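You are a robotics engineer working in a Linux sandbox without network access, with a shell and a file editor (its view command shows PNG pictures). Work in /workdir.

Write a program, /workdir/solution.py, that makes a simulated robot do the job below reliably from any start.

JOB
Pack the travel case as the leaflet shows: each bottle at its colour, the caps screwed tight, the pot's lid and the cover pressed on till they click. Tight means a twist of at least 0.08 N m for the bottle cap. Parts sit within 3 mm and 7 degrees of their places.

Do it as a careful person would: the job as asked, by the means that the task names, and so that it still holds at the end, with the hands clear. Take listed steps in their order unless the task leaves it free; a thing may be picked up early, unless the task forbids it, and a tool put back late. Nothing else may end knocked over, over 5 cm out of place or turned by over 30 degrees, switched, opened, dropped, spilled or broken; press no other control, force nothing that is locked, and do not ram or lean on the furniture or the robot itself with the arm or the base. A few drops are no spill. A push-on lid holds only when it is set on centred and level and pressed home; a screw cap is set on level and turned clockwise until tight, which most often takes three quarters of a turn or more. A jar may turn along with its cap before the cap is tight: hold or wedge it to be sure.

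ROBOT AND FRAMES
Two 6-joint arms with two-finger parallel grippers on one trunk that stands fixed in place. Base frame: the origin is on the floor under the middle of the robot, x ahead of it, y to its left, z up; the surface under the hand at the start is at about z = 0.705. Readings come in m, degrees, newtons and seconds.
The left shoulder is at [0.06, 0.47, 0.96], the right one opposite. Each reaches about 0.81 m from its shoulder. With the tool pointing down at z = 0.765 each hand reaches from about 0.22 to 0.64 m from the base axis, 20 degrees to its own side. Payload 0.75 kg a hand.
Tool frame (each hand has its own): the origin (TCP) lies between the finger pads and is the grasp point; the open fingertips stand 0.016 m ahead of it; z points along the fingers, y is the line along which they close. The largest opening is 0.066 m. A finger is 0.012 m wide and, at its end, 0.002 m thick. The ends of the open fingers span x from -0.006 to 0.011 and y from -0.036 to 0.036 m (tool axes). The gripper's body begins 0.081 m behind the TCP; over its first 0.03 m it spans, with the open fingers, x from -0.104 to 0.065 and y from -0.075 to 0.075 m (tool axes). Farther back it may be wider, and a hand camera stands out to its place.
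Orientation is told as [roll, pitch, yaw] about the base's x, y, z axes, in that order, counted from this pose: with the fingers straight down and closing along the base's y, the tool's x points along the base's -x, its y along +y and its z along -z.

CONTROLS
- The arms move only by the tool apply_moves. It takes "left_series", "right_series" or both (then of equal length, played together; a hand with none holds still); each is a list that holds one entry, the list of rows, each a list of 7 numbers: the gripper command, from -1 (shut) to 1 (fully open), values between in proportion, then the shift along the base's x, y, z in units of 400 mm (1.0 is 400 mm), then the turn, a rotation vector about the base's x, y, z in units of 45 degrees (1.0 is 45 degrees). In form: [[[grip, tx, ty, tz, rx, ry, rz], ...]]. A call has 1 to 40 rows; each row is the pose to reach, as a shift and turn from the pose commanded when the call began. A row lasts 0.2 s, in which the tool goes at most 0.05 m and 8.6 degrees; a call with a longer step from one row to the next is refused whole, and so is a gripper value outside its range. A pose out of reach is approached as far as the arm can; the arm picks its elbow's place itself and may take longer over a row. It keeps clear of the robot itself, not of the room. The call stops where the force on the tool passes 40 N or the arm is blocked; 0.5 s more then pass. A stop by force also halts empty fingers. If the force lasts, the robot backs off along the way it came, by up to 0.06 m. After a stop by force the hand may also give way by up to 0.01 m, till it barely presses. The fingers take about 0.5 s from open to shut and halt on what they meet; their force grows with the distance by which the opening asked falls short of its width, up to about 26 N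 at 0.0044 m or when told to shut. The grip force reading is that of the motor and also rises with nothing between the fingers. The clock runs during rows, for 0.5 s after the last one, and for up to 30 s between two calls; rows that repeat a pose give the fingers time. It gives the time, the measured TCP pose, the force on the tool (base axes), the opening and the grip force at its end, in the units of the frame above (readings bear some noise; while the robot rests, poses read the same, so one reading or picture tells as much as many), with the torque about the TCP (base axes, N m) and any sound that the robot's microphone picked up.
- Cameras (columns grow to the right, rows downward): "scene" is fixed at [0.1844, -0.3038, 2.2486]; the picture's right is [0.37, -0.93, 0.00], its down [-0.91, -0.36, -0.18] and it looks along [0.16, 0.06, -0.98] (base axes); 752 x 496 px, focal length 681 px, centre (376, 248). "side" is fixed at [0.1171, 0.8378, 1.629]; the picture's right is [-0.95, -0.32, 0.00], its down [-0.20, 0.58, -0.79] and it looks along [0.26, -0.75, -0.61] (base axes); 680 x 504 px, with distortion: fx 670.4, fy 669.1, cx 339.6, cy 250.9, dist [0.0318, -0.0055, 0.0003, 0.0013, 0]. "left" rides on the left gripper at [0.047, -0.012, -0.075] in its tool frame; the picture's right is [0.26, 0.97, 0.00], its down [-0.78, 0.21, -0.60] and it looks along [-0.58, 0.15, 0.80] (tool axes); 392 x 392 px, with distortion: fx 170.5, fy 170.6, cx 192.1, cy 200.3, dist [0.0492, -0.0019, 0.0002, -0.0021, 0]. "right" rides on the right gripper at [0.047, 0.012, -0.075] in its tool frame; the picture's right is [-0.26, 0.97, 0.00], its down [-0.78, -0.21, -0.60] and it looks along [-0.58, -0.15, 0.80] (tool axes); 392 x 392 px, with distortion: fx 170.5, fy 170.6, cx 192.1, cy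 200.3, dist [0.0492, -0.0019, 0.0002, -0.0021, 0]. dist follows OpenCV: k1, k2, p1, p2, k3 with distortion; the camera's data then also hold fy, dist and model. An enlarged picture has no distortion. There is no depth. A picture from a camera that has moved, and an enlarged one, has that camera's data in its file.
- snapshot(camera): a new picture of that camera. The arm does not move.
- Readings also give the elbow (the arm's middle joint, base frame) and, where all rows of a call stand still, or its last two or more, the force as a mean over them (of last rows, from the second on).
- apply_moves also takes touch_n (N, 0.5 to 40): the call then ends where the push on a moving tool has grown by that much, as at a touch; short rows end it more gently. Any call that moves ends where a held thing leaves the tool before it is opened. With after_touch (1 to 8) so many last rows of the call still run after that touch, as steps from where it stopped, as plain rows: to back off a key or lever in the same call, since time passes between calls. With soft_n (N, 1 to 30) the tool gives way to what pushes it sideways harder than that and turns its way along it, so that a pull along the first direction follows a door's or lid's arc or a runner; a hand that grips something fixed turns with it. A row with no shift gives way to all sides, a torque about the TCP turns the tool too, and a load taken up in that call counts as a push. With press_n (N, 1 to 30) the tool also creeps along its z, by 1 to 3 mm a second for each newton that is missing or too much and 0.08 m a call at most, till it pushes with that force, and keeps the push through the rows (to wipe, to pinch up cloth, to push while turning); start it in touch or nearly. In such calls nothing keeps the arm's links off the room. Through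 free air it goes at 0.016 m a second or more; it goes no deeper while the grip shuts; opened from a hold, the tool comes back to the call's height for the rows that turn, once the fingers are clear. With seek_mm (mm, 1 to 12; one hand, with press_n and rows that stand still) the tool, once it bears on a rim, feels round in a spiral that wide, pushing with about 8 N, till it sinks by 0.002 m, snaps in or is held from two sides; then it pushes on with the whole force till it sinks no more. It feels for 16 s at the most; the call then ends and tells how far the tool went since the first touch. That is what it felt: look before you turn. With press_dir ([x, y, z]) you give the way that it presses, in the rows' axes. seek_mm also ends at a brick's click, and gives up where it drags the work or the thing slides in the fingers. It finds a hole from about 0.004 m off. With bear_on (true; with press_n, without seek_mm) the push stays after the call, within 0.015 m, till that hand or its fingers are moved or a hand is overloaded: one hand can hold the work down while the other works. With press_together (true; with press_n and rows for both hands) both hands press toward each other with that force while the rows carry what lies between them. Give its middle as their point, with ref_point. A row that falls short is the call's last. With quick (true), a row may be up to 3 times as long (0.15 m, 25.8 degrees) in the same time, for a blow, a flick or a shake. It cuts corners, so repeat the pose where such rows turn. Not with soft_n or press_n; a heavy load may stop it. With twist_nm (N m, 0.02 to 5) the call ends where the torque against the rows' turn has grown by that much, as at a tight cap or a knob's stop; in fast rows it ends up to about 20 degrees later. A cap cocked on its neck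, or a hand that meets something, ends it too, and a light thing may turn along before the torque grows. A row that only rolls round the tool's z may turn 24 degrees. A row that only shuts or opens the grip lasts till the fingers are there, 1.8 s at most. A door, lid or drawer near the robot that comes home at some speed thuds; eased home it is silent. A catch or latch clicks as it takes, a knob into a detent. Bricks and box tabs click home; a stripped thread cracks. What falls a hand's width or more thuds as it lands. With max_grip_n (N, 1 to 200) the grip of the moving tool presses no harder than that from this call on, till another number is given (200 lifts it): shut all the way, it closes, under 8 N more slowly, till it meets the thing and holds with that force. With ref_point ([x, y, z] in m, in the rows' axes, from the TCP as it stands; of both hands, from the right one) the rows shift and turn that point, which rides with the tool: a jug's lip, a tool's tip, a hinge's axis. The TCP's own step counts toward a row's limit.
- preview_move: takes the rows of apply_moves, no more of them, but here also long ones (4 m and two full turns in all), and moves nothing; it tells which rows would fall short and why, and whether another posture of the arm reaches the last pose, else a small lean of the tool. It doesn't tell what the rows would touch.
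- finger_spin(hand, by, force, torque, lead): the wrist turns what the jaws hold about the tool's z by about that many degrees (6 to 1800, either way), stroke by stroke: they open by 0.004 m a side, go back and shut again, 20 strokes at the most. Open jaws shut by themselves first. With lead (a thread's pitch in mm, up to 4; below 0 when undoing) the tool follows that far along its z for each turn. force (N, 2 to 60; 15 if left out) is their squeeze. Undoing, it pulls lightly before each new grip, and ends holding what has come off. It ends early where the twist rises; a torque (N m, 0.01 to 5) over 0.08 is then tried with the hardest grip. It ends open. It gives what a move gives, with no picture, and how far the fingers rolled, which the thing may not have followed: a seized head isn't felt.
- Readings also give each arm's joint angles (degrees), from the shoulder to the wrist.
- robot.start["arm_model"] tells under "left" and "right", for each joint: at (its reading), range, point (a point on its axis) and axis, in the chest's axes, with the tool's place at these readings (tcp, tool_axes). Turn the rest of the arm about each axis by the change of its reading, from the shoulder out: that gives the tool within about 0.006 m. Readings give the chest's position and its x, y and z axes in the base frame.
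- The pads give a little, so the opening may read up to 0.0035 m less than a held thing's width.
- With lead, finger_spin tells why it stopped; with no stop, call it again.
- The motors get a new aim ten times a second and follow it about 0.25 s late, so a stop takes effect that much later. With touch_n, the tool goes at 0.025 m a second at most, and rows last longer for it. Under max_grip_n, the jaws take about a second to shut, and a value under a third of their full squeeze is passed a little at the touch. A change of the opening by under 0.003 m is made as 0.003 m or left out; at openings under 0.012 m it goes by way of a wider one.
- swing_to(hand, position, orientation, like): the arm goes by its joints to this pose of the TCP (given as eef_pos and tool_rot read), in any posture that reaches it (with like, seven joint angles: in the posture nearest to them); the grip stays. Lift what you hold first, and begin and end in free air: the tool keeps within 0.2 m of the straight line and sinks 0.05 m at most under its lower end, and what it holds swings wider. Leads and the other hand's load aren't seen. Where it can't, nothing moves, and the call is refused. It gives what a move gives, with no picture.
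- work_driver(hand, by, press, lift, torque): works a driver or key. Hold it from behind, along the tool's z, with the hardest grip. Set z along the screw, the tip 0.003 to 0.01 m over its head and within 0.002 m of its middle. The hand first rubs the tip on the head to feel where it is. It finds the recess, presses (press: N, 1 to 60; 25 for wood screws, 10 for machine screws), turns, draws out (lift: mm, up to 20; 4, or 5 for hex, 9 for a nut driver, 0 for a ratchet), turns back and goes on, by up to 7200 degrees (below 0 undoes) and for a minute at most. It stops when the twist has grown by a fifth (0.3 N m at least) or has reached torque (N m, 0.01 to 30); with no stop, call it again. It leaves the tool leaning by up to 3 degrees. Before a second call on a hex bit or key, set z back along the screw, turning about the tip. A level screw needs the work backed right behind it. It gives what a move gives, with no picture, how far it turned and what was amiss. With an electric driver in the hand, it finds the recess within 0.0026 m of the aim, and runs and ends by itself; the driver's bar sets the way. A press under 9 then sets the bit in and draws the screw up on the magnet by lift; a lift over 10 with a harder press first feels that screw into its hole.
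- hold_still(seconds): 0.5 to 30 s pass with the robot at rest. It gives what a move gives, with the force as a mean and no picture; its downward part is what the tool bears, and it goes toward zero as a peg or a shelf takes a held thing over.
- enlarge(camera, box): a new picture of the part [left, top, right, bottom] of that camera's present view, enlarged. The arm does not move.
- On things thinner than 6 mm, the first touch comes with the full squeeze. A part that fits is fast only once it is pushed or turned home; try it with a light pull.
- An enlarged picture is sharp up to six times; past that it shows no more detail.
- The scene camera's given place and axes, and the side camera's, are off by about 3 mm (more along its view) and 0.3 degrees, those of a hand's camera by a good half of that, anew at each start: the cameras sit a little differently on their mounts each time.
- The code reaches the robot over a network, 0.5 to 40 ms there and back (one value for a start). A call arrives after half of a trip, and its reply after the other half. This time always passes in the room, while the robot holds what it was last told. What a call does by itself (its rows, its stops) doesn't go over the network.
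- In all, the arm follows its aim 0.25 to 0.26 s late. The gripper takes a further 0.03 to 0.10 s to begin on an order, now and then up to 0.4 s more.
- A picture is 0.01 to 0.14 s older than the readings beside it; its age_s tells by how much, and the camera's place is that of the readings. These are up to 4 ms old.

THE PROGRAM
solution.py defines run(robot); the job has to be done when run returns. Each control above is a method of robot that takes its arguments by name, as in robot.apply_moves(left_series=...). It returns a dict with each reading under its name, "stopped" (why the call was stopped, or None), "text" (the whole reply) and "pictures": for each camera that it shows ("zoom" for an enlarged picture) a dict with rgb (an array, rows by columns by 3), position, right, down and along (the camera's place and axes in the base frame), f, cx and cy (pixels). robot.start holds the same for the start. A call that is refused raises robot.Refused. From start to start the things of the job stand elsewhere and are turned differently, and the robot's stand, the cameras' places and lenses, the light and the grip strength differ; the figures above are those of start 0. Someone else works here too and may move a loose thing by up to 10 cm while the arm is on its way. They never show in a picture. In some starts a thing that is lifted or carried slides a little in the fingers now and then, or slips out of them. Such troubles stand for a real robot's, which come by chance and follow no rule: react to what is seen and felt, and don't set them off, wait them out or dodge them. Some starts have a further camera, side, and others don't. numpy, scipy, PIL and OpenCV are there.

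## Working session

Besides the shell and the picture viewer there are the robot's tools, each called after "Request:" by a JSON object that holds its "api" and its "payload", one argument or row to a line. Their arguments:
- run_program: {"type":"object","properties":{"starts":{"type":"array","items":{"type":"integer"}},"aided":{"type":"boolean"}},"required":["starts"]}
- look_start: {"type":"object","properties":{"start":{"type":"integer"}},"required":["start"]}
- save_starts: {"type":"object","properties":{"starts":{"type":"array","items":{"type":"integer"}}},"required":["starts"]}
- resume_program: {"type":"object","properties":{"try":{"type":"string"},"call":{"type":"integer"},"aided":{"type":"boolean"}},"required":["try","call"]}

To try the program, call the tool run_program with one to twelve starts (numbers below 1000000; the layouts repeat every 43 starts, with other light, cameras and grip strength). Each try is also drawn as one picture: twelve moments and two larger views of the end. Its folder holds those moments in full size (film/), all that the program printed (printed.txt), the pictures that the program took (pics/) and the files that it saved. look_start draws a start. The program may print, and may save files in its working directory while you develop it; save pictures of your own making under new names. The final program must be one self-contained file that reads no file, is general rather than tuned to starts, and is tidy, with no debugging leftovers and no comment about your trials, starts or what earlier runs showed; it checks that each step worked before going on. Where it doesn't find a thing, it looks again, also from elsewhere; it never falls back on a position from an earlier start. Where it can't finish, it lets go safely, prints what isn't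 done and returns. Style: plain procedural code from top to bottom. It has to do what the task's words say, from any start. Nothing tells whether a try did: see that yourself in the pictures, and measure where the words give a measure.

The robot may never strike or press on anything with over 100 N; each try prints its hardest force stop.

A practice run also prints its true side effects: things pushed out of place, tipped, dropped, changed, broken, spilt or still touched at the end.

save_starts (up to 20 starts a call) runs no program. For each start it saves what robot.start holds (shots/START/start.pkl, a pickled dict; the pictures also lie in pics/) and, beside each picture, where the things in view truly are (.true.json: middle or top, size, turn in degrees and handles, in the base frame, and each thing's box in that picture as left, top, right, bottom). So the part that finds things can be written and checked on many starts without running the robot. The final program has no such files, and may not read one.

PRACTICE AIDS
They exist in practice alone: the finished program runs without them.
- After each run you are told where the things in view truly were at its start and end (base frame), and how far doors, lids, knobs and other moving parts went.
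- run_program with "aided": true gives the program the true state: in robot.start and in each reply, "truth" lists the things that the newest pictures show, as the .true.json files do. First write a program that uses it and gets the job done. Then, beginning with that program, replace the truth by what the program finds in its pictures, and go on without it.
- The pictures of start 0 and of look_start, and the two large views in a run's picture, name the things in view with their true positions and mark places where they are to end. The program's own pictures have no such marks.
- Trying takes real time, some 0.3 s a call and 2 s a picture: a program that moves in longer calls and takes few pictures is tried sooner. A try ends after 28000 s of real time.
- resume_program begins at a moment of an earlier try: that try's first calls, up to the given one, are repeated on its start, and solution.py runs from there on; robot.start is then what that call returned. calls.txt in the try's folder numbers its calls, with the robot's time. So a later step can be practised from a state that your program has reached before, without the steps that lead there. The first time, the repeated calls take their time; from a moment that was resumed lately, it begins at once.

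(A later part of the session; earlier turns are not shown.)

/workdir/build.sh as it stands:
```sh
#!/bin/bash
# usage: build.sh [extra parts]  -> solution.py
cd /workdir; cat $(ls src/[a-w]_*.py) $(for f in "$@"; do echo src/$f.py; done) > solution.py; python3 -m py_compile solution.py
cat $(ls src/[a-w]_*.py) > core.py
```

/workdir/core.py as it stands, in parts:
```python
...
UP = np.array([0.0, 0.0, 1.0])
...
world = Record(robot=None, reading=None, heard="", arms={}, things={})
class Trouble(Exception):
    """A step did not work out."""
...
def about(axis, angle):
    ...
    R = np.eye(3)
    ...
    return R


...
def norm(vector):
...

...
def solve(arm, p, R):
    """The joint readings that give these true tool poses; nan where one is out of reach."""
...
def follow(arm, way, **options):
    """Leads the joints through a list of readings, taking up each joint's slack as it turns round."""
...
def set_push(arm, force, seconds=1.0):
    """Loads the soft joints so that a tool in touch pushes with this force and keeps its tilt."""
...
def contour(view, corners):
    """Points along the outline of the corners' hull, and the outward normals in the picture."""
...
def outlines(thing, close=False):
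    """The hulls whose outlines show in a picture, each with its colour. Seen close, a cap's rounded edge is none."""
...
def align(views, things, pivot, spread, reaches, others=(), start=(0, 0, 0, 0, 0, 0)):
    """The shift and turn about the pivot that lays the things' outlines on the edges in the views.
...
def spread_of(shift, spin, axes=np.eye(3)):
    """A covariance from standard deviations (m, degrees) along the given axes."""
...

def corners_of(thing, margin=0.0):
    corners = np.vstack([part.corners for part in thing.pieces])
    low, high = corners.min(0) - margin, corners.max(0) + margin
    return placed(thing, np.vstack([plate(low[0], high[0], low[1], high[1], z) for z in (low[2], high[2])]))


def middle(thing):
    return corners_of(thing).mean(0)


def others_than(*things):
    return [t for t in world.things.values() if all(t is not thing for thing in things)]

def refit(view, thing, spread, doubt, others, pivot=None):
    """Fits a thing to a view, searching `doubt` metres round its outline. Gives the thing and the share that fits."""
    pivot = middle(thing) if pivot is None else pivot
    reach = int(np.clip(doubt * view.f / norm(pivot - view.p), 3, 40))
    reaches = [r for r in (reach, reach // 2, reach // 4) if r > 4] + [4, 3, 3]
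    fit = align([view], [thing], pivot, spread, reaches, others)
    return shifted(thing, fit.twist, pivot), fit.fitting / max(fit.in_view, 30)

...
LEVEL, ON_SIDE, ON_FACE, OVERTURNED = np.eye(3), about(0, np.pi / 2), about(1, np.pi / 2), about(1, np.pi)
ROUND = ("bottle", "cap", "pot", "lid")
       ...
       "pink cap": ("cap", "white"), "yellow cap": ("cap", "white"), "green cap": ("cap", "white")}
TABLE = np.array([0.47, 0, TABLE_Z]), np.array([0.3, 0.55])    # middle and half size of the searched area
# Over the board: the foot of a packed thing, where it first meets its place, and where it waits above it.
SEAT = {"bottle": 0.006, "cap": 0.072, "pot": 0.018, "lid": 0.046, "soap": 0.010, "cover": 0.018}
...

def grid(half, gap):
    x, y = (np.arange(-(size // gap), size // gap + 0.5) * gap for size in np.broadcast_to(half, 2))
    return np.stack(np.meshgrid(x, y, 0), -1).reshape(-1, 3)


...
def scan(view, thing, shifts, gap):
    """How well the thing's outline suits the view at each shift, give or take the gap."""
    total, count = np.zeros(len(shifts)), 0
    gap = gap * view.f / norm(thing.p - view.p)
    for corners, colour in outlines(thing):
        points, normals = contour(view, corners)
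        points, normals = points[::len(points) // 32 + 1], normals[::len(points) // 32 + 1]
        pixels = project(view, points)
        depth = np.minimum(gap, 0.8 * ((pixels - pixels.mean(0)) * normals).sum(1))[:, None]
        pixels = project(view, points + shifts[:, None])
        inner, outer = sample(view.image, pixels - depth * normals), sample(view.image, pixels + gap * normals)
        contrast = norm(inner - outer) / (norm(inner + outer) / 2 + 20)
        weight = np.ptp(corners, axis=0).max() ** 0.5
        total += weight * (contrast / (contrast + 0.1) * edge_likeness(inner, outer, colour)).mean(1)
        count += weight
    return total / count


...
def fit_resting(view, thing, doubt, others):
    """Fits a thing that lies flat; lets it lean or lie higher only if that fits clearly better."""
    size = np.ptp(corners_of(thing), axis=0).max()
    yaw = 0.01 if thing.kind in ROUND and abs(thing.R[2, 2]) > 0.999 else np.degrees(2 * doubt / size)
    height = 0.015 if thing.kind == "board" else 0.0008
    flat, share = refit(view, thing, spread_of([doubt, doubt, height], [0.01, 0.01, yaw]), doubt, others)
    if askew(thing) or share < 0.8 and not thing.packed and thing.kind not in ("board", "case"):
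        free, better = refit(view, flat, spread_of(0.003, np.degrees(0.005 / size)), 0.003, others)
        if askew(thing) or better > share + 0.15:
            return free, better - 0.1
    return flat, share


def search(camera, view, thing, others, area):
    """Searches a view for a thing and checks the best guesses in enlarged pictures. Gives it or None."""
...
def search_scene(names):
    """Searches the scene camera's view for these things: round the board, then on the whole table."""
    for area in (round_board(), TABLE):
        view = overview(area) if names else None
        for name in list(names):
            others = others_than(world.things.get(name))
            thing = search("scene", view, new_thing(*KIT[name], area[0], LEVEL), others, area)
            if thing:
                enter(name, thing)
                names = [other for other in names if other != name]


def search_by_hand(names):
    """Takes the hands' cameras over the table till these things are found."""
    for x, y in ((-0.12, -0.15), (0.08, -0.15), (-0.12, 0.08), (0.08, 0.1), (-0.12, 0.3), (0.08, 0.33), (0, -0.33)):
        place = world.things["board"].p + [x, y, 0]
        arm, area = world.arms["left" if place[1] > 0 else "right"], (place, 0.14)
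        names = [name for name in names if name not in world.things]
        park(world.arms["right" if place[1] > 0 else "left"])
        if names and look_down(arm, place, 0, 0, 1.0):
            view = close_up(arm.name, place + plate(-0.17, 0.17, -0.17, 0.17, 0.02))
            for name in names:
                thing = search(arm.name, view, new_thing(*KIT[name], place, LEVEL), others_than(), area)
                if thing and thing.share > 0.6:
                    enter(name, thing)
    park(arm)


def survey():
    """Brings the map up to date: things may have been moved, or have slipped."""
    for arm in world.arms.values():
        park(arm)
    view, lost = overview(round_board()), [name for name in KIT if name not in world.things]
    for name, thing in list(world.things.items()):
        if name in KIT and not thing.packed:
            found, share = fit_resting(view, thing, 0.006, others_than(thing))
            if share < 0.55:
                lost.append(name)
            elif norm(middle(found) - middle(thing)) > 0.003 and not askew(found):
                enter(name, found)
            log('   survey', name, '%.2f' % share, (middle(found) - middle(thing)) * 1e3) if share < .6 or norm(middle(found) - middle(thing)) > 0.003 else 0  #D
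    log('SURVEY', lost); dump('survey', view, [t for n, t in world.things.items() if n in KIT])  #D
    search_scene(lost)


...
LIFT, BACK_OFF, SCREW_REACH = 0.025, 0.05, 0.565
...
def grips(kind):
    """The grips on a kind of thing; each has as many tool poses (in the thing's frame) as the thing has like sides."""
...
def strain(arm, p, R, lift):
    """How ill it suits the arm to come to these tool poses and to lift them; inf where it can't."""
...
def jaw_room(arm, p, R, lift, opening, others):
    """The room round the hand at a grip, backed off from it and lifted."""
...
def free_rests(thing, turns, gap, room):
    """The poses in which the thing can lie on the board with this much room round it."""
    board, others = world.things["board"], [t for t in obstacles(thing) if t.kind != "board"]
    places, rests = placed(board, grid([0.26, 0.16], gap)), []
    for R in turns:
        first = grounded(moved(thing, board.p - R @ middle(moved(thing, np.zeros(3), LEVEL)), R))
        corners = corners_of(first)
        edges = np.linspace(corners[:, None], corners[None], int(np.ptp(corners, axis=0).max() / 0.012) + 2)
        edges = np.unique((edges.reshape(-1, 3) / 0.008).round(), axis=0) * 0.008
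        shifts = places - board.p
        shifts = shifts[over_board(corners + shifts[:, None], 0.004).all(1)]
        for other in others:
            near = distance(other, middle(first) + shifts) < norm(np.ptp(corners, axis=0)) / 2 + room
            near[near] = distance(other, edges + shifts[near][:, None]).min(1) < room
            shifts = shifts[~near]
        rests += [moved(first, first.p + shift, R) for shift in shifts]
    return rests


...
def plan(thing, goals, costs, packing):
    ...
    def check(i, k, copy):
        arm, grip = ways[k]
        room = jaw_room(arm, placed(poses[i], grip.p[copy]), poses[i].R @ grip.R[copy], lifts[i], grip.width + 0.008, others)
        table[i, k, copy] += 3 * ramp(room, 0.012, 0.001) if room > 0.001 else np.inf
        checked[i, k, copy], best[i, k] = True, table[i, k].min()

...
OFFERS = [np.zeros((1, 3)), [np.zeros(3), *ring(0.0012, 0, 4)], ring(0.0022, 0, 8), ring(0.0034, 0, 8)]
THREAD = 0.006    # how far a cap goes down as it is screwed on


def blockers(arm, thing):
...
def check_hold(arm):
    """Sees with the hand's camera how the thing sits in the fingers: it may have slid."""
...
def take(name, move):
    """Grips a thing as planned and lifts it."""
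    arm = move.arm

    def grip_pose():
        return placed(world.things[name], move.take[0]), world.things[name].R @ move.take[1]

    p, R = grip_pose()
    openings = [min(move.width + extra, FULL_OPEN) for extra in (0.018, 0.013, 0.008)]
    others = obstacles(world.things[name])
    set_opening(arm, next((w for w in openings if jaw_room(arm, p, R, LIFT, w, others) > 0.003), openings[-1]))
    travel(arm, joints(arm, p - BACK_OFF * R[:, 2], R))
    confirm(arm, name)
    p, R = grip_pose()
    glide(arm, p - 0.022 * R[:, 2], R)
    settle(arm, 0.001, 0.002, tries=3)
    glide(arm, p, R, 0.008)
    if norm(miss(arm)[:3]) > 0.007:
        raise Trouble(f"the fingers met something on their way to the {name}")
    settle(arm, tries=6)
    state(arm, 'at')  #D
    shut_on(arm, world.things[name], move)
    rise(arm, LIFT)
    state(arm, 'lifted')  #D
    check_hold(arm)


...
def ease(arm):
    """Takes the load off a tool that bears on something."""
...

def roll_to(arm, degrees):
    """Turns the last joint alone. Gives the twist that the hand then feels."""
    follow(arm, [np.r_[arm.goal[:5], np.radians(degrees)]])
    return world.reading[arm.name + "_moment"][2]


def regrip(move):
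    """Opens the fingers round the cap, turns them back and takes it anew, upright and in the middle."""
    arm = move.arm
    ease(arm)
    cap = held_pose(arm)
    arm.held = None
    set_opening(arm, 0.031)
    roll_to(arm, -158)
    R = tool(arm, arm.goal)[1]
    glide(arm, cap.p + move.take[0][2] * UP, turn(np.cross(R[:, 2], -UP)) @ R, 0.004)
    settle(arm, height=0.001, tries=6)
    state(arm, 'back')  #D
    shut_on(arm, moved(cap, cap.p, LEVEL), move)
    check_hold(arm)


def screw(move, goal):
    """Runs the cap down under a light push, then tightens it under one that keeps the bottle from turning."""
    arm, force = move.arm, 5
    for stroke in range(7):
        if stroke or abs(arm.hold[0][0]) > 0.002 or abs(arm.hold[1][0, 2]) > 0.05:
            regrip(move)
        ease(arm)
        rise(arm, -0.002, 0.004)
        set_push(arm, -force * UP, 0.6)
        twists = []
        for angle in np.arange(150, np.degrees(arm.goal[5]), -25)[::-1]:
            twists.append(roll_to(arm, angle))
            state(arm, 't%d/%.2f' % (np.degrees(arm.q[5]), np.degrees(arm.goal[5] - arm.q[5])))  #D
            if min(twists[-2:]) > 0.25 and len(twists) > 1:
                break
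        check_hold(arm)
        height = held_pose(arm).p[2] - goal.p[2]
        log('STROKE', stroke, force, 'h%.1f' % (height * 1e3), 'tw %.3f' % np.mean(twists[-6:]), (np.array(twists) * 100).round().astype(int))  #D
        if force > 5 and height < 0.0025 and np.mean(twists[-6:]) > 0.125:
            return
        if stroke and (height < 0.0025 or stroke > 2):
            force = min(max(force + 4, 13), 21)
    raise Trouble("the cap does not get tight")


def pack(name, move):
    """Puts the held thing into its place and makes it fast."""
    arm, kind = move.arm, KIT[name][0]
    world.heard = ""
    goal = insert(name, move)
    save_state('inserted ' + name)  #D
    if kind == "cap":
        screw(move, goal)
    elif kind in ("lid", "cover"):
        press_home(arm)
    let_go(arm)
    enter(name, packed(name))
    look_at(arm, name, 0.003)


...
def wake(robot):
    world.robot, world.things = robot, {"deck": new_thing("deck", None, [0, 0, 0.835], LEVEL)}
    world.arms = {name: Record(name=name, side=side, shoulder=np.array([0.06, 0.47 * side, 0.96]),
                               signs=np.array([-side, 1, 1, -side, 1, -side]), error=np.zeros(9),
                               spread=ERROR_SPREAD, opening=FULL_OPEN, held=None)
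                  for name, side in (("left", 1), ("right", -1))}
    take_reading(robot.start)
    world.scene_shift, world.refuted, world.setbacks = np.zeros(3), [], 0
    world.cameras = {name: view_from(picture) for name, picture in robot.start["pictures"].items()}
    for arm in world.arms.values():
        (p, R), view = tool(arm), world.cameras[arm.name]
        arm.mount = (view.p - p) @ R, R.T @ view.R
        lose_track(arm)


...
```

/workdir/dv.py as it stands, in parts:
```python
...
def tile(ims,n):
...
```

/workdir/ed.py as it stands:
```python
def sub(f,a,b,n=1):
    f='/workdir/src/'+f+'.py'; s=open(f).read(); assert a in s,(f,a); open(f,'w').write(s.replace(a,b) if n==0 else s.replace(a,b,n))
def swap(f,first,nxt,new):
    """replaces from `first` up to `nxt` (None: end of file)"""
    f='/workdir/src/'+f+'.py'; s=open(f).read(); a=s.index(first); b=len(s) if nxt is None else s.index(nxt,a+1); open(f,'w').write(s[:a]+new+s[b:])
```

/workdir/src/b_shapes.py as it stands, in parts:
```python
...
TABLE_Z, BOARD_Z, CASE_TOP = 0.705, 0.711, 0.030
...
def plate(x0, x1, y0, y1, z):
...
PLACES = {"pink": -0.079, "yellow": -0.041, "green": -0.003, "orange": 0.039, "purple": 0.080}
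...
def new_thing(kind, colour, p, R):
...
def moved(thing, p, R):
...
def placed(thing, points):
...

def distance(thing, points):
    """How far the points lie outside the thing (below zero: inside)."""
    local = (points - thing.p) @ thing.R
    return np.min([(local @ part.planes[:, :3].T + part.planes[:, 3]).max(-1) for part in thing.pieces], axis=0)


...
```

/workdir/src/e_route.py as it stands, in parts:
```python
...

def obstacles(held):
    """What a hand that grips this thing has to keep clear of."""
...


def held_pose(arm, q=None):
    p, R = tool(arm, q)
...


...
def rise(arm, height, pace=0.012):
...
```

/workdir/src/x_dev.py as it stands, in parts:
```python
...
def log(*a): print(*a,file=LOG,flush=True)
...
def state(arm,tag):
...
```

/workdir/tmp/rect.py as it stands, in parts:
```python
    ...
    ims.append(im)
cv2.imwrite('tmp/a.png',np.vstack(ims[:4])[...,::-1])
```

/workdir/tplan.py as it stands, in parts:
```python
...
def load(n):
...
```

```bash
cd /workdir; python3 - <<'F'
from ed import *
swap('c_vision','def corners_of(','def refit(','')
sub('c_vision','fit = align([view], [thing], pivot, spread, reaches, others)','fit = align([view], [thing, *contents(thing)], pivot, spread, reaches, others)')
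sub('b_shapes','''def distance(thing, points):''','''def corners_of(thing, margin=0.0):
    corners = np.vstack([part.corners for part in thing.pieces])
    low, high = corners.min(0) - margin, corners.max(0) + margin
    return placed(thing, np.vstack([plate(low[0], high[0], low[1], high[1], z) for z in (low[2], high[2])]))


def middle(thing):
    return corners_of(thing).mean(0)


def distance(thing, points):''')
open('src/b_shapes.py','a').write('''

# ---------------------------------------------------------------- the map

KIT = {"case": ("case", "blue"), "cover": ("cover", "clear"), "pink bottle": ("bottle", "pink"),
       "yellow bottle": ("bottle", "yellow"), "green bottle": ("bottle", "green"), "soap": ("soap", "purple"),
       "lid": ("lid", "orange"), "pot": ("pot", "white"),
       "pink cap": ("cap", "white"), "yellow cap": ("cap", "white"), "green cap": ("cap", "white")}
# Over the board: the foot of a packed thing, where it first meets its place, and where it waits above it.
SEAT = {"bottle": 0.006, "cap": 0.072, "pot": 0.018, "lid": 0.046, "soap": 0.010, "cover": 0.018}
MOUTH = {"bottle": CASE_TOP, "cap": 0.084, "pot": CASE_TOP, "lid": 0.054, "soap": CASE_TOP, "cover": CASE_TOP}
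HOVER = {"bottle": 0.055, "cap": 0.129, "pot": 0.055, "lid": 0.105, "soap": 0.055, "cover": 0.102}


def seat(name, case=None):
    """The thing of this name as it sits in the packed case."""
    case, (kind, colour) = case or world.things["case"], KIT[name]
    x = {"pot": PLACES["orange"], "cover": 0}.get(kind, PLACES.get(name.split()[0], PLACES.get(colour)))
    return new_thing(kind, colour, placed(case, np.array([x, 0, SEAT[kind]])), case.R)


def packed(name):
    return Record(**{**vars(seat(name)), "packed": True})


def contents(thing):
    """What is packed in the thing, if it is the case."""
    return [seat(name, thing) for name, other in world.things.items() if other.packed and thing.kind == "case"]


def others_than(*things):
    """The map without these things and their contents."""
    case = any(thing and thing.kind == "case" for thing in things)
    return [t for t in world.things.values() if all(t is not thing for thing in things) and not (case and t.packed)]


def enter(name, thing):
    """Puts a thing on the map; what is packed goes along with the case."""
    world.things[name] = thing
    for other, content in list(world.things.items()) if name == "case" else ():
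        if content.packed:
            world.things[other] = packed(other)
''')
swap('g_find','KIT = {','TABLE = ','')
swap('g_find','# Over the board: the foot','def grid(','\n\n')
swap('e_route','def obstacles(','def held_pose(','')
sub('h_plan','obstacles(thing)','others_than(thing)',0)
sub('i_handle','others = obstacles(world.things[name])','others = others_than(world.things[name])')
sub('h_plan','''        room = jaw_room(arm, placed(poses[i], grip.p[copy]), poses[i].R @ grip.R[copy], lifts[i], grip.width + 0.008, others)
''','''        p, R = placed(poses[i], grip.p[copy]), poses[i].R @ grip.R[copy]
        room = jaw_room(arm, p, R, lifts[i], grip.width + 0.008, others + contents(poses[i]))
''')
sub('g_find','''    for corners, colour in outlines(thing):
        points, normals = contour(view, corners)
        points, normals = points[::''','''    for corners, colour in [hull for part in [thing, *contents(thing)] for hull in outlines(part)]:
        points, normals = contour(view, corners)
        points, normals = points[::''')
sub('g_find','''            others = others_than(world.things.get(name))
            thing = search("scene", view, new_thing(*KIT[name], area[0], LEVEL), others, area)
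''','''            thing = new_thing(*KIT[name], area[0], LEVEL)
            thing = search("scene", view, thing, others_than(thing, world.things.get(name)), area)
''')
sub('g_find','''                thing = search(arm.name, view, new_thing(*KIT[name], place, LEVEL), others_than(), area)
''','''                thing = new_thing(*KIT[name], place, LEVEL)
                thing = search(arm.name, view, thing, others_than(thing), area)
''')
sub('g_find','''    flat, share = refit(view, thing, spread_of([doubt, doubt, height], [0.01, 0.01, yaw]), doubt, others)
''','''    spread = spread_of([doubt, doubt, height], [0.01, 0.01, yaw])
    flat, share = refit(view, thing, spread, doubt, others)
    for shift in CASE_SHIFTS if thing.kind == "case" else ():
        if share < 0.8:
            trial = refit(view, moved(thing, placed(thing, shift), thing.R), spread, doubt, others)
            flat, share = max((flat, share), trial, key=lambda fit: fit[1])
''')
sub('g_find','''TABLE = np''','''CASE_SHIFTS = np.array([[7, 0, 0], [-7, 0, 0], [0, 7, 0], [0, -7, 0], [14, 0, 0], [-14, 0, 0]]) / 1000
TABLE = np''')
F
./build.sh x_dev; cat > tcase.py <<'F'
from raw import *
import re
# refits of saved case views: joint fit from perturbed starts
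rng=np.random.default_rng(0)
def packed_names(c,others):
    out=[]
    for name in KIT:
        if name in('case','cover'): continue
        s=seat(name,c)
        if any(getattr(o,'packed',0) and o.kind==s.kind and o.colour==s.colour and norm(o.p-s.p)<0.018 for o in others): out.append(name)
    return out
for s in map(int,sys.argv[1:]):
    fs=sorted(glob.glob('runs/024_start%d/v*_case.pkl'%s))[:14]
    for f in fs:
        v,(c,),o=pickle.load(open(f,'rb')); v.image=v.image.astype(np.float32); n=int(f.split('/v')[1][:3])
        names=packed_names(c,o); world.things={'case':c}; world.things.update({k:packed(k) for k in names}); o=[t for t in o if not getattr(t,'packed',0)]
        t0=time.time(); best,share=fit_resting(v,c,0.005,o); dt=time.time()-t0
        res=[]
        for k in range(4):
            a=rng.uniform(0,7); d=np.array([np.cos(a),np.sin(a),0])*rng.uniform(0.004,0.012)
            g,sh=fit_resting(v,moved(best,best.p+d,about(2,np.radians(rng.uniform(-2,2)))@best.R),0.005,o); res.append('%.1f/%.2f'%(norm(g.p-best.p)*1e3,sh))
        world.things={'case':c}; alone,sa=refit(v,best,spread_of([.001,.001,.0005],[.01,.01,.5]),0.001,o+[seat(k,best) for k in names])
        print(s,n,len(names),'%.2f %.1fs'%(share,dt),((best.p-c.p)@c.R*1e3).round(1),'alone %.2f'%sa,((alone.p-best.p)@c.R*1e3).round(1)[:2],*res,flush=True)
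F
export OMP_NUM_THREADS=1; (python3 tcase.py 20 0 > tmp/o1 & python3 tcase.py 6 5 > tmp/o2; wait); cat tmp/o1 tmp/o2
```

```text
20 9 0 0.82 0.0s [ 0.1  0.1 -0.1] alone 0.81 [ 0. -0.] 0.2/0.78 0.3/0.77 0.2/0.76 7.8/0.56
20 20 1 0.82 0.0s [ 0.2 -0.  -0. ] alone 0.89 [-0.2  0. ] 0.1/0.84 0.1/0.80 0.0/0.83 0.1/0.81
20 27 2 0.83 0.1s [ 9.   0.  -0.1] alone 0.86 [0. 0.] 0.0/0.84 9.0/0.52 0.0/0.83 9.0/0.51
20 30 2 0.88 0.1s [7.6 0.  0. ] alone 0.87 [ 0.1 -0. ] 1.3/0.67 0.1/0.85 0.0/0.88 0.0/0.88
20 37 2 0.84 0.1s [ 8.8 -0.   0.4] alone 0.86 [0.1 0.1] 8.8/0.53 0.1/0.83 0.1/0.84 0.1/0.83
20 47 2 0.83 0.0s [-0.1 -0.   0.3] alone 0.83 [0.1 0. ] 0.0/0.83 0.0/0.83 2.5/0.51 0.0/0.83
20 55 3 0.85 0.1s [ 0.   0.  -0.1] alone 0.91 [-0. -0.] 0.0/0.86 0.0/0.86 0.2/0.78 0.0/0.85
20 78 4 0.76 0.4s [ 0.7  5.1 -0.2] alone 0.87 [-0.1  0.1] 0.1/0.78 0.2/0.77 8.6/0.34 0.1/0.77
20 84 4 0.73 0.4s [ 0.8  3.5 -0.2] alone 0.84 [-0.  0.] 10.9/0.26 0.1/0.72 0.6/0.60 1.3/0.72
20 90 4 0.68 0.4s [ 0.8  3.  -0.2] alone 0.81 [-0.1  0. ] 1.2/0.61 1.0/0.69 0.0/0.71 1.1/0.64
20 96 4 0.72 0.4s [ 0.8  3.6 -0.2] alone 0.84 [-0.  0.] 3.2/0.62 0.1/0.72 0.1/0.72 1.4/0.70
20 102 4 0.76 0.4s [ 2.   3.8 -0.8] alone 0.87 [-0.1  0. ] 0.4/0.75 0.4/0.74 0.4/0.71 6.4/0.27
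20 108 4 0.73 0.4s [ 1.1  3.2 -0.4] alone 0.88 [-0.  0.] 0.2/0.73 0.2/0.73 0.2/0.73 0.2/0.73
20 116 4 0.73 0.4s [-9.4 -0.2 -0.1] alone 0.91 [-0.1  0.1] 0.1/0.73 0.1/0.72 8.9/0.40 2.1/0.68
0 2 0 0.84 0.0s [-0.1  0.   0.2] alone 0.84 [-0.  0.] 0.0/0.84 0.1/0.84 0.0/0.84 0.1/0.84
0 9 0 0.86 0.0s [-0. -0. -0.] alone 0.86 [0. 0.] 0.0/0.87 0.0/0.85 8.2/0.65 0.0/0.86
0 16 1 0.83 0.0s [-0.1  0.1  0.2] alone 0.81 [-0.1 -0.1] 0.0/0.83 0.0/0.83 0.0/0.83 9.1/0.46
0 23 2 0.83 0.0s [ 0.1 -0.  -0.2] alone 0.87 [-0.  0.] 0.0/0.83 0.0/0.83 0.0/0.83 0.0/0.83
0 26 2 0.87 0.0s [ 0.1 -0.  -0.2] alone 0.89 [-0.1  0. ] 0.0/0.87 0.0/0.87 0.0/0.87 0.0/0.87
0 37 3 0.77 0.4s [-0.1 -0.  -0.1] alone 0.78 [0.1 0. ] 0.1/0.78 0.1/0.78 0.1/0.77 0.0/0.77
0 56 4 0.81 0.1s [-0.2 -0.   0.1] alone 0.88 [0.2 0.1] 9.6/0.53 0.0/0.81 0.1/0.78 1.5/0.74
0 69 5 0.88 0.1s [-0. -0. -0.] alone 0.91 [ 0. -0.] 0.0/0.88 7.9/0.73 0.0/0.88 0.0/0.88
0 82 6 0.95 0.1s [ 0.  -0.5 -0.1] alone 0.99 [-0.   0.5] 0.0/0.95 1.6/0.91 0.0/0.95 0.0/0.95
0 89 7 0.80 0.4s [ 0. -0. -0.] alone 0.97 [-0.   0.1] 3.0/0.54 0.0/0.79 0.0/0.78 0.0/0.79
0 97 8 0.58 0.4s [ 0.5 -0.1  0.7] alone 0.87 [-0.1  0.1] 0.6/0.62 0.6/0.62 0.5/0.62 0.6/0.62
0 101 9 0.64 0.6s [-0.  -0.1 -0.4] alone 0.89 [0.1 0.1] 0.1/0.63 0.1/0.64 0.1/0.63 0.1/0.63
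0 116 9 0.72 0.5s [ 0.4 -0.1 -0. ] alone 0.77 [-0.3  0. ] 0.0/0.73 0.0/0.73 5.0/0.29 0.0/0.72
6 5 0 0.85 0.0s [ 0.1  0.  -0.1] alone 0.84 [-0.  0.] 0.0/0.85 0.0/0.85 0.1/0.87 0.0/0.84
6 12 1 0.77 0.3s [-1.7  0.1 -0.3] alone 0.76 [ 1.4 -0.1] 0.1/0.77 0.1/0.78 0.1/0.77 0.2/0.77
6 19 2 0.85 0.0s [-0.7 -0.1  0.7] alone 0.88 [0.4 0. ] 0.2/0.84 5.5/0.55 0.2/0.84 0.2/0.85
6 32 3 0.81 0.1s [-0.1  0.1  0.2] alone 0.77 [ 0.1 -0. ] 0.0/0.78 2.7/0.46 0.0/0.81 0.0/0.80
6 55 4 0.87 0.2s [-9.2 -0.   0.2] alone 0.89 [-0.1  0. ] 8.1/0.73 0.1/0.85 0.1/0.85 0.1/0.86
6 59 4 0.87 0.2s [-9.9 -0.   0.1] alone 0.90 [-0.1  0. ] 0.1/0.87 0.1/0.87 0.1/0.87 8.2/0.76
6 67 4 0.93 0.2s [-9. -0. -0.] alone 0.94 [-0.  0.] 0.8/0.56 0.0/0.93 0.0/0.93 0.0/0.93
6 75 4 0.70 0.4s [-9.3 -0.   0.5] alone 0.87 [-0.1  0. ] 0.4/0.68 0.4/0.70 18.4/0.11 0.4/0.69
6 79 4 0.70 0.4s [-9.  -0.   0.3] alone 0.86 [-0.1  0. ] 7.9/0.47 0.3/0.69 5.9/0.48 0.3/0.70
6 91 4 0.67 0.4s [-8.6 -0.   0.3] alone 0.83 [-0.2  0. ] 0.2/0.68 0.2/0.67 0.2/0.68 0.7/0.60
6 95 4 0.68 0.4s [-7.9  0.   0.3] alone 0.83 [-0.2  0. ] 0.8/0.60 0.2/0.68 0.2/0.68 0.2/0.69
6 103 4 0.69 0.4s [-7.1 -0.   0.1] alone 0.84 [-0.2  0.1] 0.8/0.61 0.0/0.70 0.0/0.69 1.2/0.54
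6 114 4 0.66 0.4s [-7.  -0.   0.2] alone 0.81 [-0.2  0. ] 0.1/0.65 0.2/0.65 0.1/0.65 0.1/0.65
6 129 4 0.69 0.4s [ 0.2 -0.   0.2] alone 0.82 [-0.2  0. ] 0.1/0.70 0.1/0.69 12.8/0.13 0.4/0.65
5 5 0 0.90 0.0s [ 0. -0. -0.] alone 0.90 [-0.  0.] 0.0/0.90 0.1/0.91 0.0/0.90 0.0/0.89
5 12 1 0.77 0.3s [ 0.  -0.   0.1] alone 0.85 [-0.1  0. ] 0.0/0.76 0.0/0.75 8.9/0.20 0.0/0.76
5 19 2 0.79 0.3s [ 0.2 -0.  -0. ] alone 0.86 [-0.2  0. ] 0.0/0.79 0.0/0.81 1.3/0.63 0.0/0.80
5 26 3 0.75 0.4s [ 0.2  0.1 -0.1] alone 0.76 [-0.2 -0.1] 7.2/0.47 0.1/0.76 0.0/0.76 0.0/0.76
5 41 4 0.77 0.4s [ 0.1  0.  -0.2] alone 0.77 [-0.1 -0. ] 0.1/0.79 7.1/0.47 0.1/0.79 0.1/0.79
5 45 4 0.80 0.1s [ 0.2  0.1 -0.1] alone 0.82 [-0.2 -0.1] 0.1/0.80 0.1/0.80 3.4/0.63 3.0/0.58
5 58 5 0.87 0.1s [ 0.1 -0.  -0.2] alone 0.91 [-0.1  0. ] 0.1/0.87 0.0/0.88 0.0/0.88 0.1/0.88
5 71 6 0.81 0.1s [-0.   0.2  0.3] alone 0.71 [ 0. -0.] 5.0/0.38 0.0/0.81 0.0/0.81 5.5/0.38
5 78 7 0.82 0.1s [-0.1  0.   0. ] alone 0.86 [ 0.1 -0. ] 0.0/0.83 3.7/0.49 7.4/0.36 0.0/0.83
5 86 8 0.88 0.1s [0.  0.1 0.1] alone 0.88 [-0.1 -0.1] 0.0/0.89 0.0/0.88 0.0/0.88 0.0/0.88
5 93 9 0.77 0.5s [-0.4  0.1  0.9] alone 0.00 [0. 0.] 1.1/0.82 0.7/0.81 1.0/0.82 0.9/0.81
5 99 9 0.87 0.1s [-0.1 -0.   0.6] alone 0.00 [0. 0.] 0.4/0.83 0.4/0.85 0.6/0.85 0.5/0.84
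5 109 9 0.72 0.5s [-0.3 -0.6  0.4] alone 0.23 [0.2 0.4] 0.2/0.73 1.5/0.33 0.1/0.72 0.1/0.73
5 115 9 0.70 0.5s [-0.7 -0.8  0.4] alone 0.23 [0.2 1.2] 0.3/0.69 0.3/0.69 0.4/0.69 0.4/0.70
```

```bash
cd /workdir; python3 - <<'F'
from ed import *
sub('g_find','''CASE_SHIFTS = np.array([[7, 0, 0], [-7, 0, 0], [0, 7, 0], [0, -7, 0], [14, 0, 0], [-14, 0, 0]]) / 1000
''','')
sub('g_find','''    for shift in CASE_SHIFTS if thing.kind == "case" else ():''','''    for shift in sorted(grid([0.016, 0.011], 0.005), key=norm) if thing.kind == "case" else ():''')
F
./build.sh x_dev; export OMP_NUM_THREADS=1; (python3 tcase.py 20 0 > tmp/o1 & python3 tcase.py 6 5 > tmp/o2; wait); cat tmp/o1 tmp/o2 | grep -E " [1-9][0-9]*\.[0-9]/"; cat tmp/o1 tmp/o2 | awk '{print $5}' | sort | tail -1
```

```text
20 90 4 0.68 2.0s [ 2.   3.  -0.3] alone 0.82 [-1.2 -0. ] 1.2/0.69 1.7/0.70 0.4/0.72 0.5/0.70
0 82 6 0.95 0.0s [ 0.  -0.5 -0.1] alone 0.99 [-0.   0.5] 0.0/0.95 1.6/0.91 0.0/0.95 0.0/0.95
5 93 9 0.78 2.3s [-0.4  0.   1. ] alone 0.00 [0. 0.] 1.0/0.82 0.7/0.81 0.9/0.82 0.8/0.81
2.8s
```

```bash
cd /workdir; python3 - <<'F'
from ed import *
sub('g_find','''            trial = refit(view, moved(thing, placed(thing, shift), thing.R), spread, doubt, others)
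            flat, share = max((flat, share), trial, key=lambda fit: fit[1])
''','''            other, better = refit(view, moved(thing, placed(thing, shift), thing.R), spread, doubt, others)
            if better > share + 0.03:
                flat, share = other, better
''')
swap('i_handle','def roll_to(','def regrip(','''def roll_to(arm, degrees, **options):
    """Turns the last joint alone. False if the robot stopped it."""
    return follow(arm, [np.r_[arm.goal[:5], np.radians(degrees)]], **options)


''')
sub('i_handle','roll_to(arm, -158)','roll_to(arm, -150)')
swap('i_handle','def screw(','def pack(','''def screw(name, move, goal):
    """Runs the cap down under a light push, then tightens it under one that keeps the bottle from turning."""
    arm, force = move.arm, 5
    for stroke in range(7):
        if stroke or abs(arm.hold[0][0]) > 0.002 or abs(arm.hold[1][0, 2]) > 0.05:
            regrip(move)
        ease(arm)
        rise(arm, -0.002, 0.004)
        set_push(arm, -force * UP, 0.6)
        state(arm, 'push')  #D
        tight = not roll_to(arm, 145, twist_nm=TIGHT)
        state(arm, 't%d/%.2f' % (np.degrees(arm.q[5]), np.degrees(arm.goal[5] - arm.q[5])))  #D
        check_hold(arm)
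        down = held_pose(arm).p[2] - goal.p[2] < 0.0025
        log('STROKE', stroke, force, 'h%.1f' % ((held_pose(arm).p[2] - goal.p[2]) * 1e3), tight)  #D
        if down and tight:
            return
        if down and force == 19:
            world.doubts.append(f"the {name} is screwed down, but its twist was not felt")
            return
        if stroke and (down or stroke > 2):
            force = min(max(force + 3, 13), 19)
    raise Trouble(f"the {name} does not screw down")


''')
sub('i_handle','screw(move, goal)','screw(name, move, goal)')
sub('i_handle','''THREAD = 0.006    # how far a cap goes down as it is screwed on
''','''THREAD = 0.006    # how far a cap goes down as it is screwed on
TIGHT = 0.11      # N m: the twist to be felt at a tight cap
''')
sub('w_main','world.scene_shift, world.refuted, world.setbacks = np.zeros(3), [], 0','world.scene_shift, world.refuted, world.doubts, world.setbacks = np.zeros(3), [], [], 0')
F
cat mock.py
```

```text
"""kinematic dry run: ideal arms, no vision"""
from tplan import *
import traceback
def play(arm,commands,pace=0.04,rest=0,**o):
    arm.q=arm.goal.copy(); arm.command=commands[-1]
    if arm.opening>0: arm.width=arm.opening
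    elif not arm.held: arm.width=play.w-.0015
    if abs(arm.push).max()>0: world.heard+='snap'
    world.reading[arm.name+'_moment']=[0,0,.2]
    return True
S.play=play; S.regain_track=lambda arm:None; S.look_at=lambda arm,name,doubt:(world.things[name],1); S.check_hold=lambda arm:None
S.survey=lambda *a:[park(a) for a in world.arms.values()]; S.search_by_hand=lambda n:None
_take=S.take
def take(name,m): play.w=m.width; OUT.append(name[:2]+name.split()[-1][0]*(' ' in name)+':'+m.arm.name[0]+('%.0f'%(m.width*1e3) if name=='cover' else '')); _take(name,m)
S.take=take; Fake.Refused=KeyboardInterrupt
def pr(*a):
    e=sys.exc_info()[1]; OUT.append('!'+str(e)+' @'+'/'.join(f.name for f in traceback.extract_tb(e.__traceback__)[1:]))
    if sum(o[0]=='!' for o in OUT)>2: raise StopIteration
S.print=pr
if __name__=='__main__':
  for n in map(int,[a for a in sys.argv[1:] if a!='-v']):
    T=load(n); OUT=[]; t0=time.time()
    try:
        for names in STEPS:
            if not work([k for k in names if k in T]): OUT.append('FAIL'); break
    except StopIteration: pass
    print(n,'%.0fs'%(time.time()-t0),' '.join(OUT),flush=True)
```

```bash
cd /workdir; sed -i 's/^    return True$/    return not o.get("twist_nm")/' mock.py; cat tplan.py; ./build.sh x_dev; export OMP_NUM_THREADS=1; (python3 mock.py 7 12 14 > tmp/o1 & python3 mock.py 22 28 29 > tmp/o2; wait); cat tmp/o1 tmp/o2
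```

```text
from dv import *
S.DEBUG='-v' in sys.argv
ORDER=['pink bottle','yellow bottle','green bottle','pink cap','yellow cap','green cap','pot','lid','soap','cover']
def load(n):
    st=start(n); wake(Fake(st)); T=world.things; v=world.cameras['scene']; caps=['pink cap','yellow cap','green cap']
    for t in true_things(truth(n)):
        name=caps.pop(0) if t.kind=='cap' else t.colour+' bottle' if t.kind=='bottle' else t.kind
        T[name]=t
    if 'leaflet' not in T: T['leaflet']=new_thing('leaflet','white',T['board'].p+[0,-.51,-.006],about(2,np.radians(-108)))
    for name,t in T.items():
        if t.kind=='bottle' and t.R[2,2]<.5:
            c=middle(t); z=-t.R[:,2]*np.sign(t.R[0,2]+t.R[1,2]*1e-9)*0+t.R[:,2]; R=about(2,np.arctan2(z[1],z[0]))@ON_FACE; T[name]=moved(t,c-R[:,2]*.039,R)
    return T
if __name__=='__main__':
  for n in [int(a) for a in sys.argv[1:] if a!='-v']:
    T=load(n); t0=time.time(); out=[]
    r=neck_reach(T['case'])
    if r>SCREW_REACH+.008:
        m=plan_case()
        if m is None: out.append('CASE-NONE')
        else: out.append('case %.0f->%.0f d%.0f a%.0f'%(r*1e3,neck_reach(m.goal)*1e3,norm(m.goal.p-T['case'].p)*1e3,np.degrees(norm(turn_between(m.goal.R,T['case'].R))))); T['case']=m.goal
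    for name in ORDER:
        if name not in T: out.append(name+'?'); continue
        s=''
        for k in range(6):
            m=plan(T[name],[seat(name)],[0],True)
            if m is None: s+='NONE'; break
            s+=m.arm.name[0]+('%.0f'%(m.width*1e3) if name=='cover' else ''); T[name]=m.goal
            if m.last: break
        T[name]=seat(name); T[name].packed=True; out.append(s)
    print(n,'%.0fs'%(time.time()-t0),' '.join(out),flush=True)
7 7s ca:r pib:l pib:l yeb:l grb:l pic:l yec:l yec:r grc:l grc:r po:r li:r !no way was found to the next thing @choose_move !no way was found to the next thing @choose_move !no way was found to the next thing @choose_move
12 8s ca:r pib:l yeb:l grb:l pic:r yec:l yec:r grc:l grc:r po:r li:r so:r !no free way for the right arm @take/take/travel/free_way so:r !no free way for the right arm @take/take/travel/free_way so:r !no free way for the right arm @take/take/travel/free_way
14 8s ca:r pib:l yeb:l grb:l pic:l yec:l yec:r grc:l grc:r po:r li:r so:r !no way was found to the next thing @choose_move !no way was found to the next thing @choose_move !no way was found to the next thing @choose_move
22 9s ca:l pib:l yeb:l grb:l pic:l yec:l grc:l po:r po:l li:r li:l so:l co:r50 !no free way for the right arm @take/take/travel/free_way co:r50 !no free way for the right arm @take/take/travel/free_way co:r50 !no free way for the right arm @take/take/travel/free_way
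28 49s pib:l yeb:l grb:l pic:l yec:l !no way was found to the next thing @choose_move !no way was found to the next thing @choose_move !no way was found to the next thing @choose_move
29 9s ca:r pib:l yeb:l grb:l pic:r yec:r grc:l grc:r po:r li:r so:r ca:r co:r2 !no free way for the right arm @<lambda>/park/travel/free_way co:r50 co:r14
```

```bash
cd /workdir; cat > top.py <<'F'
from tplan import *
COL={'blue':(200,90,40),'pink':(190,130,255),'yellow':(0,220,240),'green':(60,180,60),'purple':(170,60,140),'orange':(0,130,255),'white':(255,255,255),'clear':(200,200,200),'dark':(80,80,80),None:(40,40,40)}
def top(T,title='',pts=None,k=620):
    im=np.full((int(.75*k),int(1.3*k),3),130,np.uint8); uv=lambda P:np.c_[(.65-P[:,1])*k,(.75-P[:,0])*k].round().astype(np.int32)
    for n,t in sorted(T.items(),key=lambda x:x[1].kind!='board'):
        for i,pc in enumerate(t.pieces):
            h=cv2.convexHull(uv(placed(t,pc.corners))); cv2.fillConvexPoly(im,h,COL['blue'] if t.kind=='cover' and i else COL[t.colour]); cv2.polylines(im,[h],True,(0,0,0))
    for a in world.arms.values():
        for r in (.565,.75): cv2.circle(im,tuple(uv(a.shoulder[None])[0].tolist()),int(r*k),(0,0,255))
    if pts is not None:
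        for u in uv(pts): cv2.circle(im,tuple(u.tolist()),0,(0,255,255))
    cv2.putText(im,title,(5,25),0,.9,(0,255,255),2); return im
if __name__=='__main__':
    cv2.imwrite('tmp/a.png',tile([top(load(int(n)),n) for n in sys.argv[1:]],2))
F
python3 top.py 7 12 14 22 28 29
```

```text
(no output)
```

View /workdir/tmp/a.png

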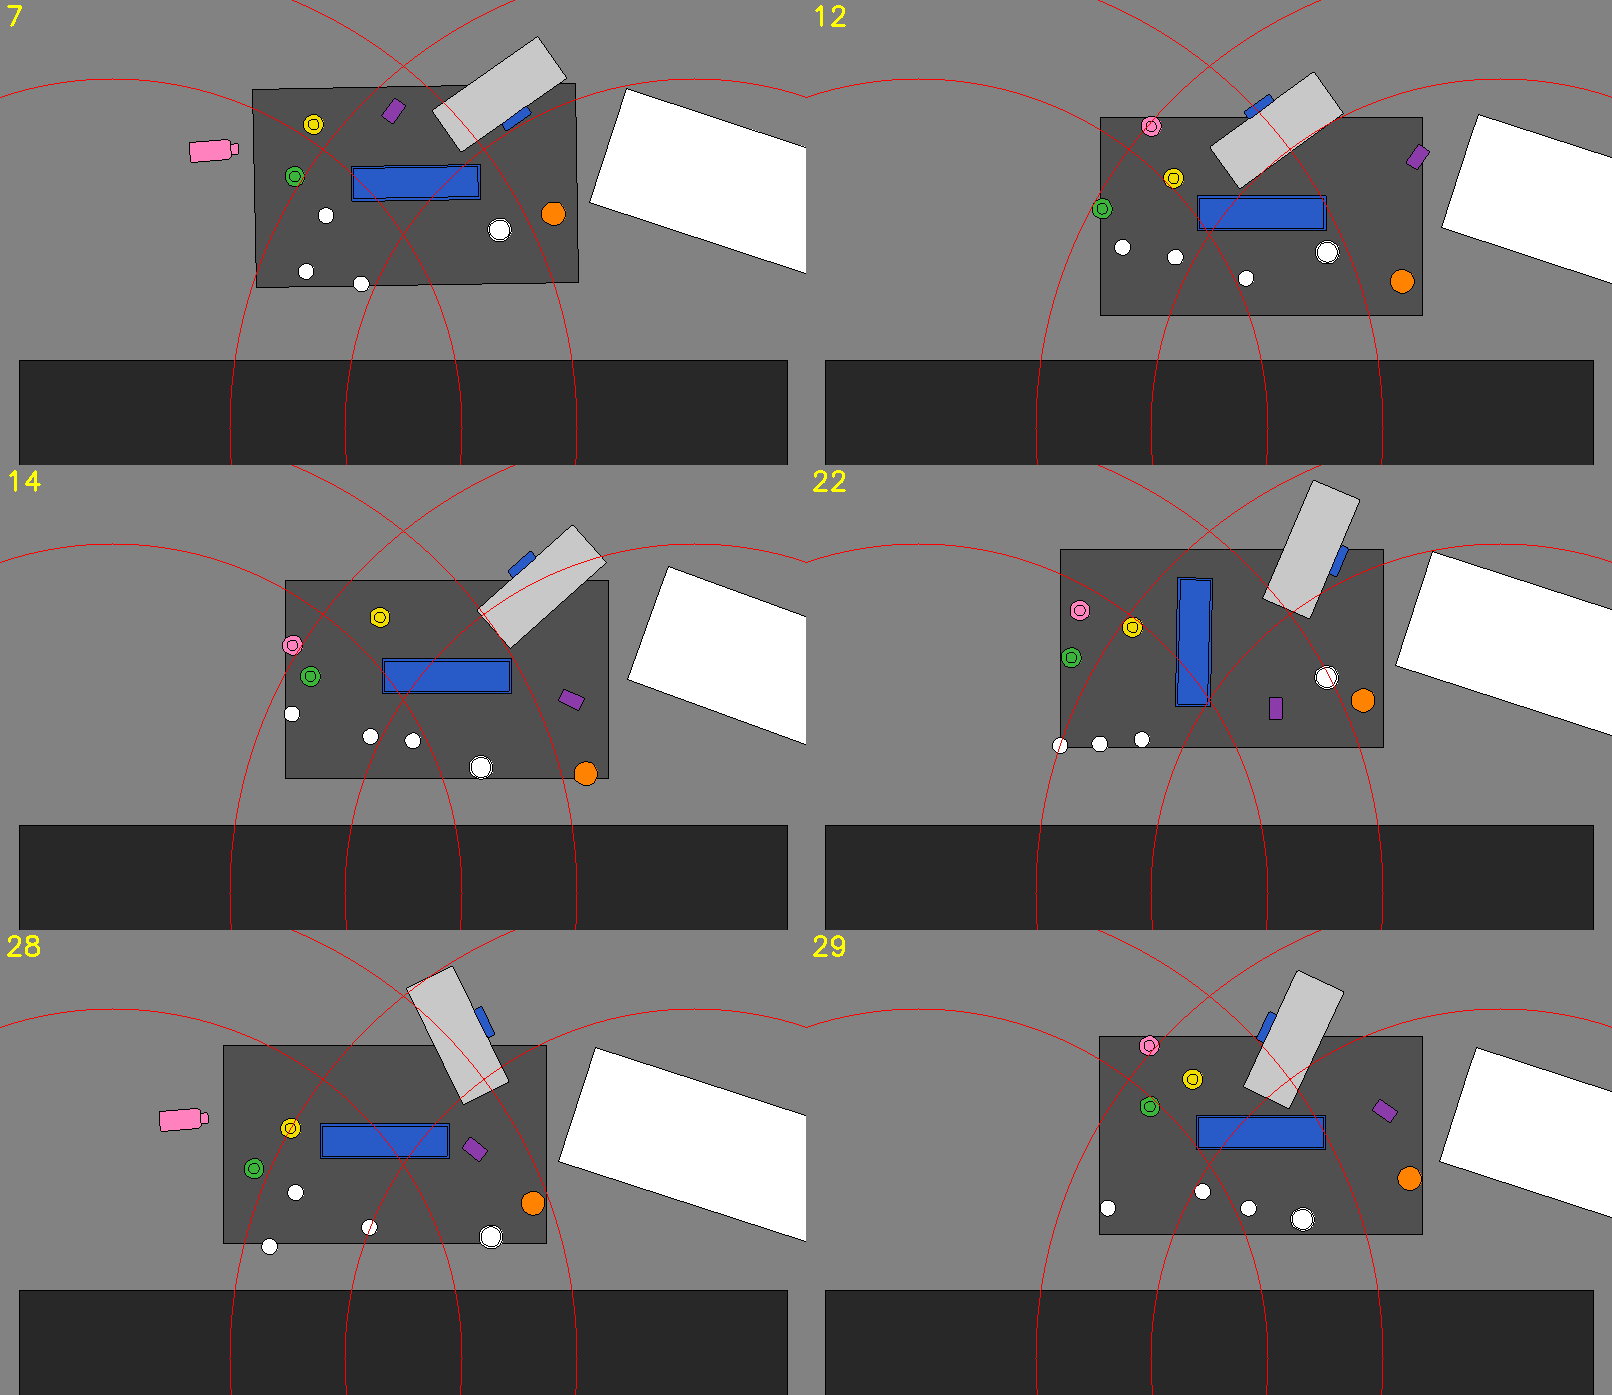

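```bash
cd /workdir; cat > why.py <<'F'
from top import *
def why(T,name):
    t=T[name]
    for arm in world.arms.values():
        for k,g in enumerate(grips(t.kind)):
            p,R=placed(t,g.p),t.R@g.R; c=strain(arm,p,R,LIFT); ok=~np.isnan(solve(arm,p,R)[:,0])
            for j in np.argsort(c)[:2 if t.kind not in ROUND else 1]:
                if ok[j]:
                    rooms={n:jaw_room(arm,p[j],R[j],LIFT,g.width+.008,[o]) for n,o in T.items() if o is not t}; w=min(rooms,key=rooms.get)
                    print(name,arm.name,k,j,'w%.0f'%(g.width*1e3),'down%.0f'%np.degrees(np.arccos(-R[j][2,2])),'strain%.1f'%c[j],'room%.0f'%(rooms[w]*1e3),w,np.degrees(solve(arm,p[j],R[j])).round())
if __name__=='__main__':
    T=load(int(sys.argv[1])); name=sys.argv[2]
    for k in ORDER[:ORDER.index(name)]: T[k]=packed(k)
    why(T,name)
F
python3 why.py 7 soap; python3 why.py 12 soap | grep -v "inf\|room-"; python3 why.py 14 cover;  python3 why.py 28 cover; python3 why.py 22 cover
```

```text
soap left 24 0 w22 down60 straininf room-13 pink bottle [ -44.   58.   75.  153.   15. -158.]
soap left 25 0 w22 down45 straininf room-1000 deck [-43.  58.  65.  23.  13. -27.]
soap left 26 0 w22 down30 straininf room10 pink cap [-43.  65.  44.   5.  42.  -9.]
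soap left 31 1 w22 down45 straininf room-1000 deck [-43.  58.  66.  24.  12. 151.]
soap left 32 1 w22 down60 straininf room-7 pink cap [-44.  58.  76. 154.  15.  21.]
soap left 33 1 w22 down75 straininf room-26 deck [-44.  63.  78. 167.  37.   8.]
soap right 4 1 w36 down75 straininf room-21 cover [  39.   66.   69.  153.   33. -161.]
soap right 5 1 w36 down60 straininf room-17 cover [  40.   62.   66.  121.   14. -129.]
soap right 6 1 w36 down45 straininf room-5 green cap [ 41.  63.  54.  27.  21. -35.]
soap right 12 0 w36 down45 straininf room-5 green cap [ 41.  63.  55.  29.  20. 143.]
soap right 13 0 w36 down60 straininf room-11 green bottle [ 40.  62.  67. 123.  15.  48.]
soap right 14 0 w36 down75 straininf room-26 deck [ 39.  67.  69. 154.  34.  18.]
soap right 7 0 w36 down30 strain1.1 room20 leaflet [ 24.  55.  64. -15.  87. 153.]
soap right 10 1 w36 down15 strain0.1 room17 leaflet [ 21.  46.  79.  -9.  68. -30.]
soap right 11 1 w36 down30 strain0.3 room24 cover [ 24.  56.  63. -15.  88. -27.]
soap right 24 0 w22 down60 strain2.1 room26 leaflet [ 40.  44. 112. -90.  57. 152.]
soap right 25 0 w22 down45 strain0.7 room21 leaflet [ 35.  38. 111. -77.  43. 135.]
soap right 26 0 w22 down30 strain0.3 room16 leaflet [ 29.  34. 108. -52.  35. 106.]
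soap right 30 1 w22 down30 strain0.3 room16 leaflet [ 29.  34. 108. -52.  35. -73.]
soap right 31 1 w22 down45 strain0.7 room21 leaflet [ 35.  38. 112. -77.  43. -44.]
cover right 19 0 w2 down32 strain0.9 room-58 leaflet [  9.  46.  91.  50.  22. 104.]
cover right 20 0 w2 down42 strain1.3 room-66 leaflet [ 7. 46. 97. 90. 23. 62.]
cover right 21 0 w2 down52 straininf room-67 leaflet [  5.  49. 101. 116.  32.  35.]
cover right 22 0 w2 down32 strain0.8 room-47 leaflet [  9.  46.  91.  48.  23. -75.]
cover right 23 0 w2 down42 strain1.3 room-58 leaflet [   7.   46.   97.   89.   22. -116.]
cover right 24 0 w2 down52 strain1.7 room-68 leaflet [   5.   48.  101.  115.   32. -144.]
cover right 26 0 w2 down42 straininf room-1 case [ 35.  39. 116. 164.  18.  10.]
cover right 27 0 w2 down52 straininf room-2 case [ 34.  42. 120. 170.  35.   4.]
cover right 29 0 w2 down42 straininf room0 soap [  35.   39.  116.  164.   17. -170.]
cover left 20 0 w2 down42 straininf room-15 yellow bottle [ -52.   68.   50.  -22.   23. -151.]
cover left 23 0 w2 down42 straininf room-8 soap [-52.  68.  48. -21.  24.  28.]
cover right 1 0 w14 down90 straininf room-67 leaflet [ 20.  67.  96. 162.  73. -85.]
cover right 5 1 w14 down90 straininf room-47 leaflet [ 20.  67.  96. 162.  73.  95.]
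cover right 8 1 w50 down10 strain0.1 room-22 leaflet [ 23.  60.  53.   8.  61. 133.]
cover right 9 1 w50 down20 strain0.1 room-39 leaflet [ 21.  55.  64.  19.  48. 122.]
cover right 10 1 w50 down30 strain0.3 room-50 leaflet [ 18.  53.  73.  36.  40. 106.]
cover right 11 1 w50 down45 strain0.7 room-70 leaflet [14. 53. 81. 69. 37. 73.]
cover right 12 1 w50 down60 straininf room-69 leaflet [11. 57. 84. 95. 46. 47.]
cover right 13 0 w50 down60 strain1.3 room-55 leaflet [  11.   56.   84.   95.   46. -133.]
cover right 14 0 w50 down45 strain0.7 room-38 leaflet [  15.   53.   80.   68.   37. -106.]
cover right 15 0 w50 down30 strain0.3 room-16 leaflet [ 18.  53.  72.  36.  40. -73.]
cover right 16 0 w50 down20 strain0.1 room5 leaflet [ 21.  55.  63.  19.  49. -57.]
cover right 17 0 w50 down10 strain0.1 room26 board [ 24.  60.  51.   8.  61. -47.]
```

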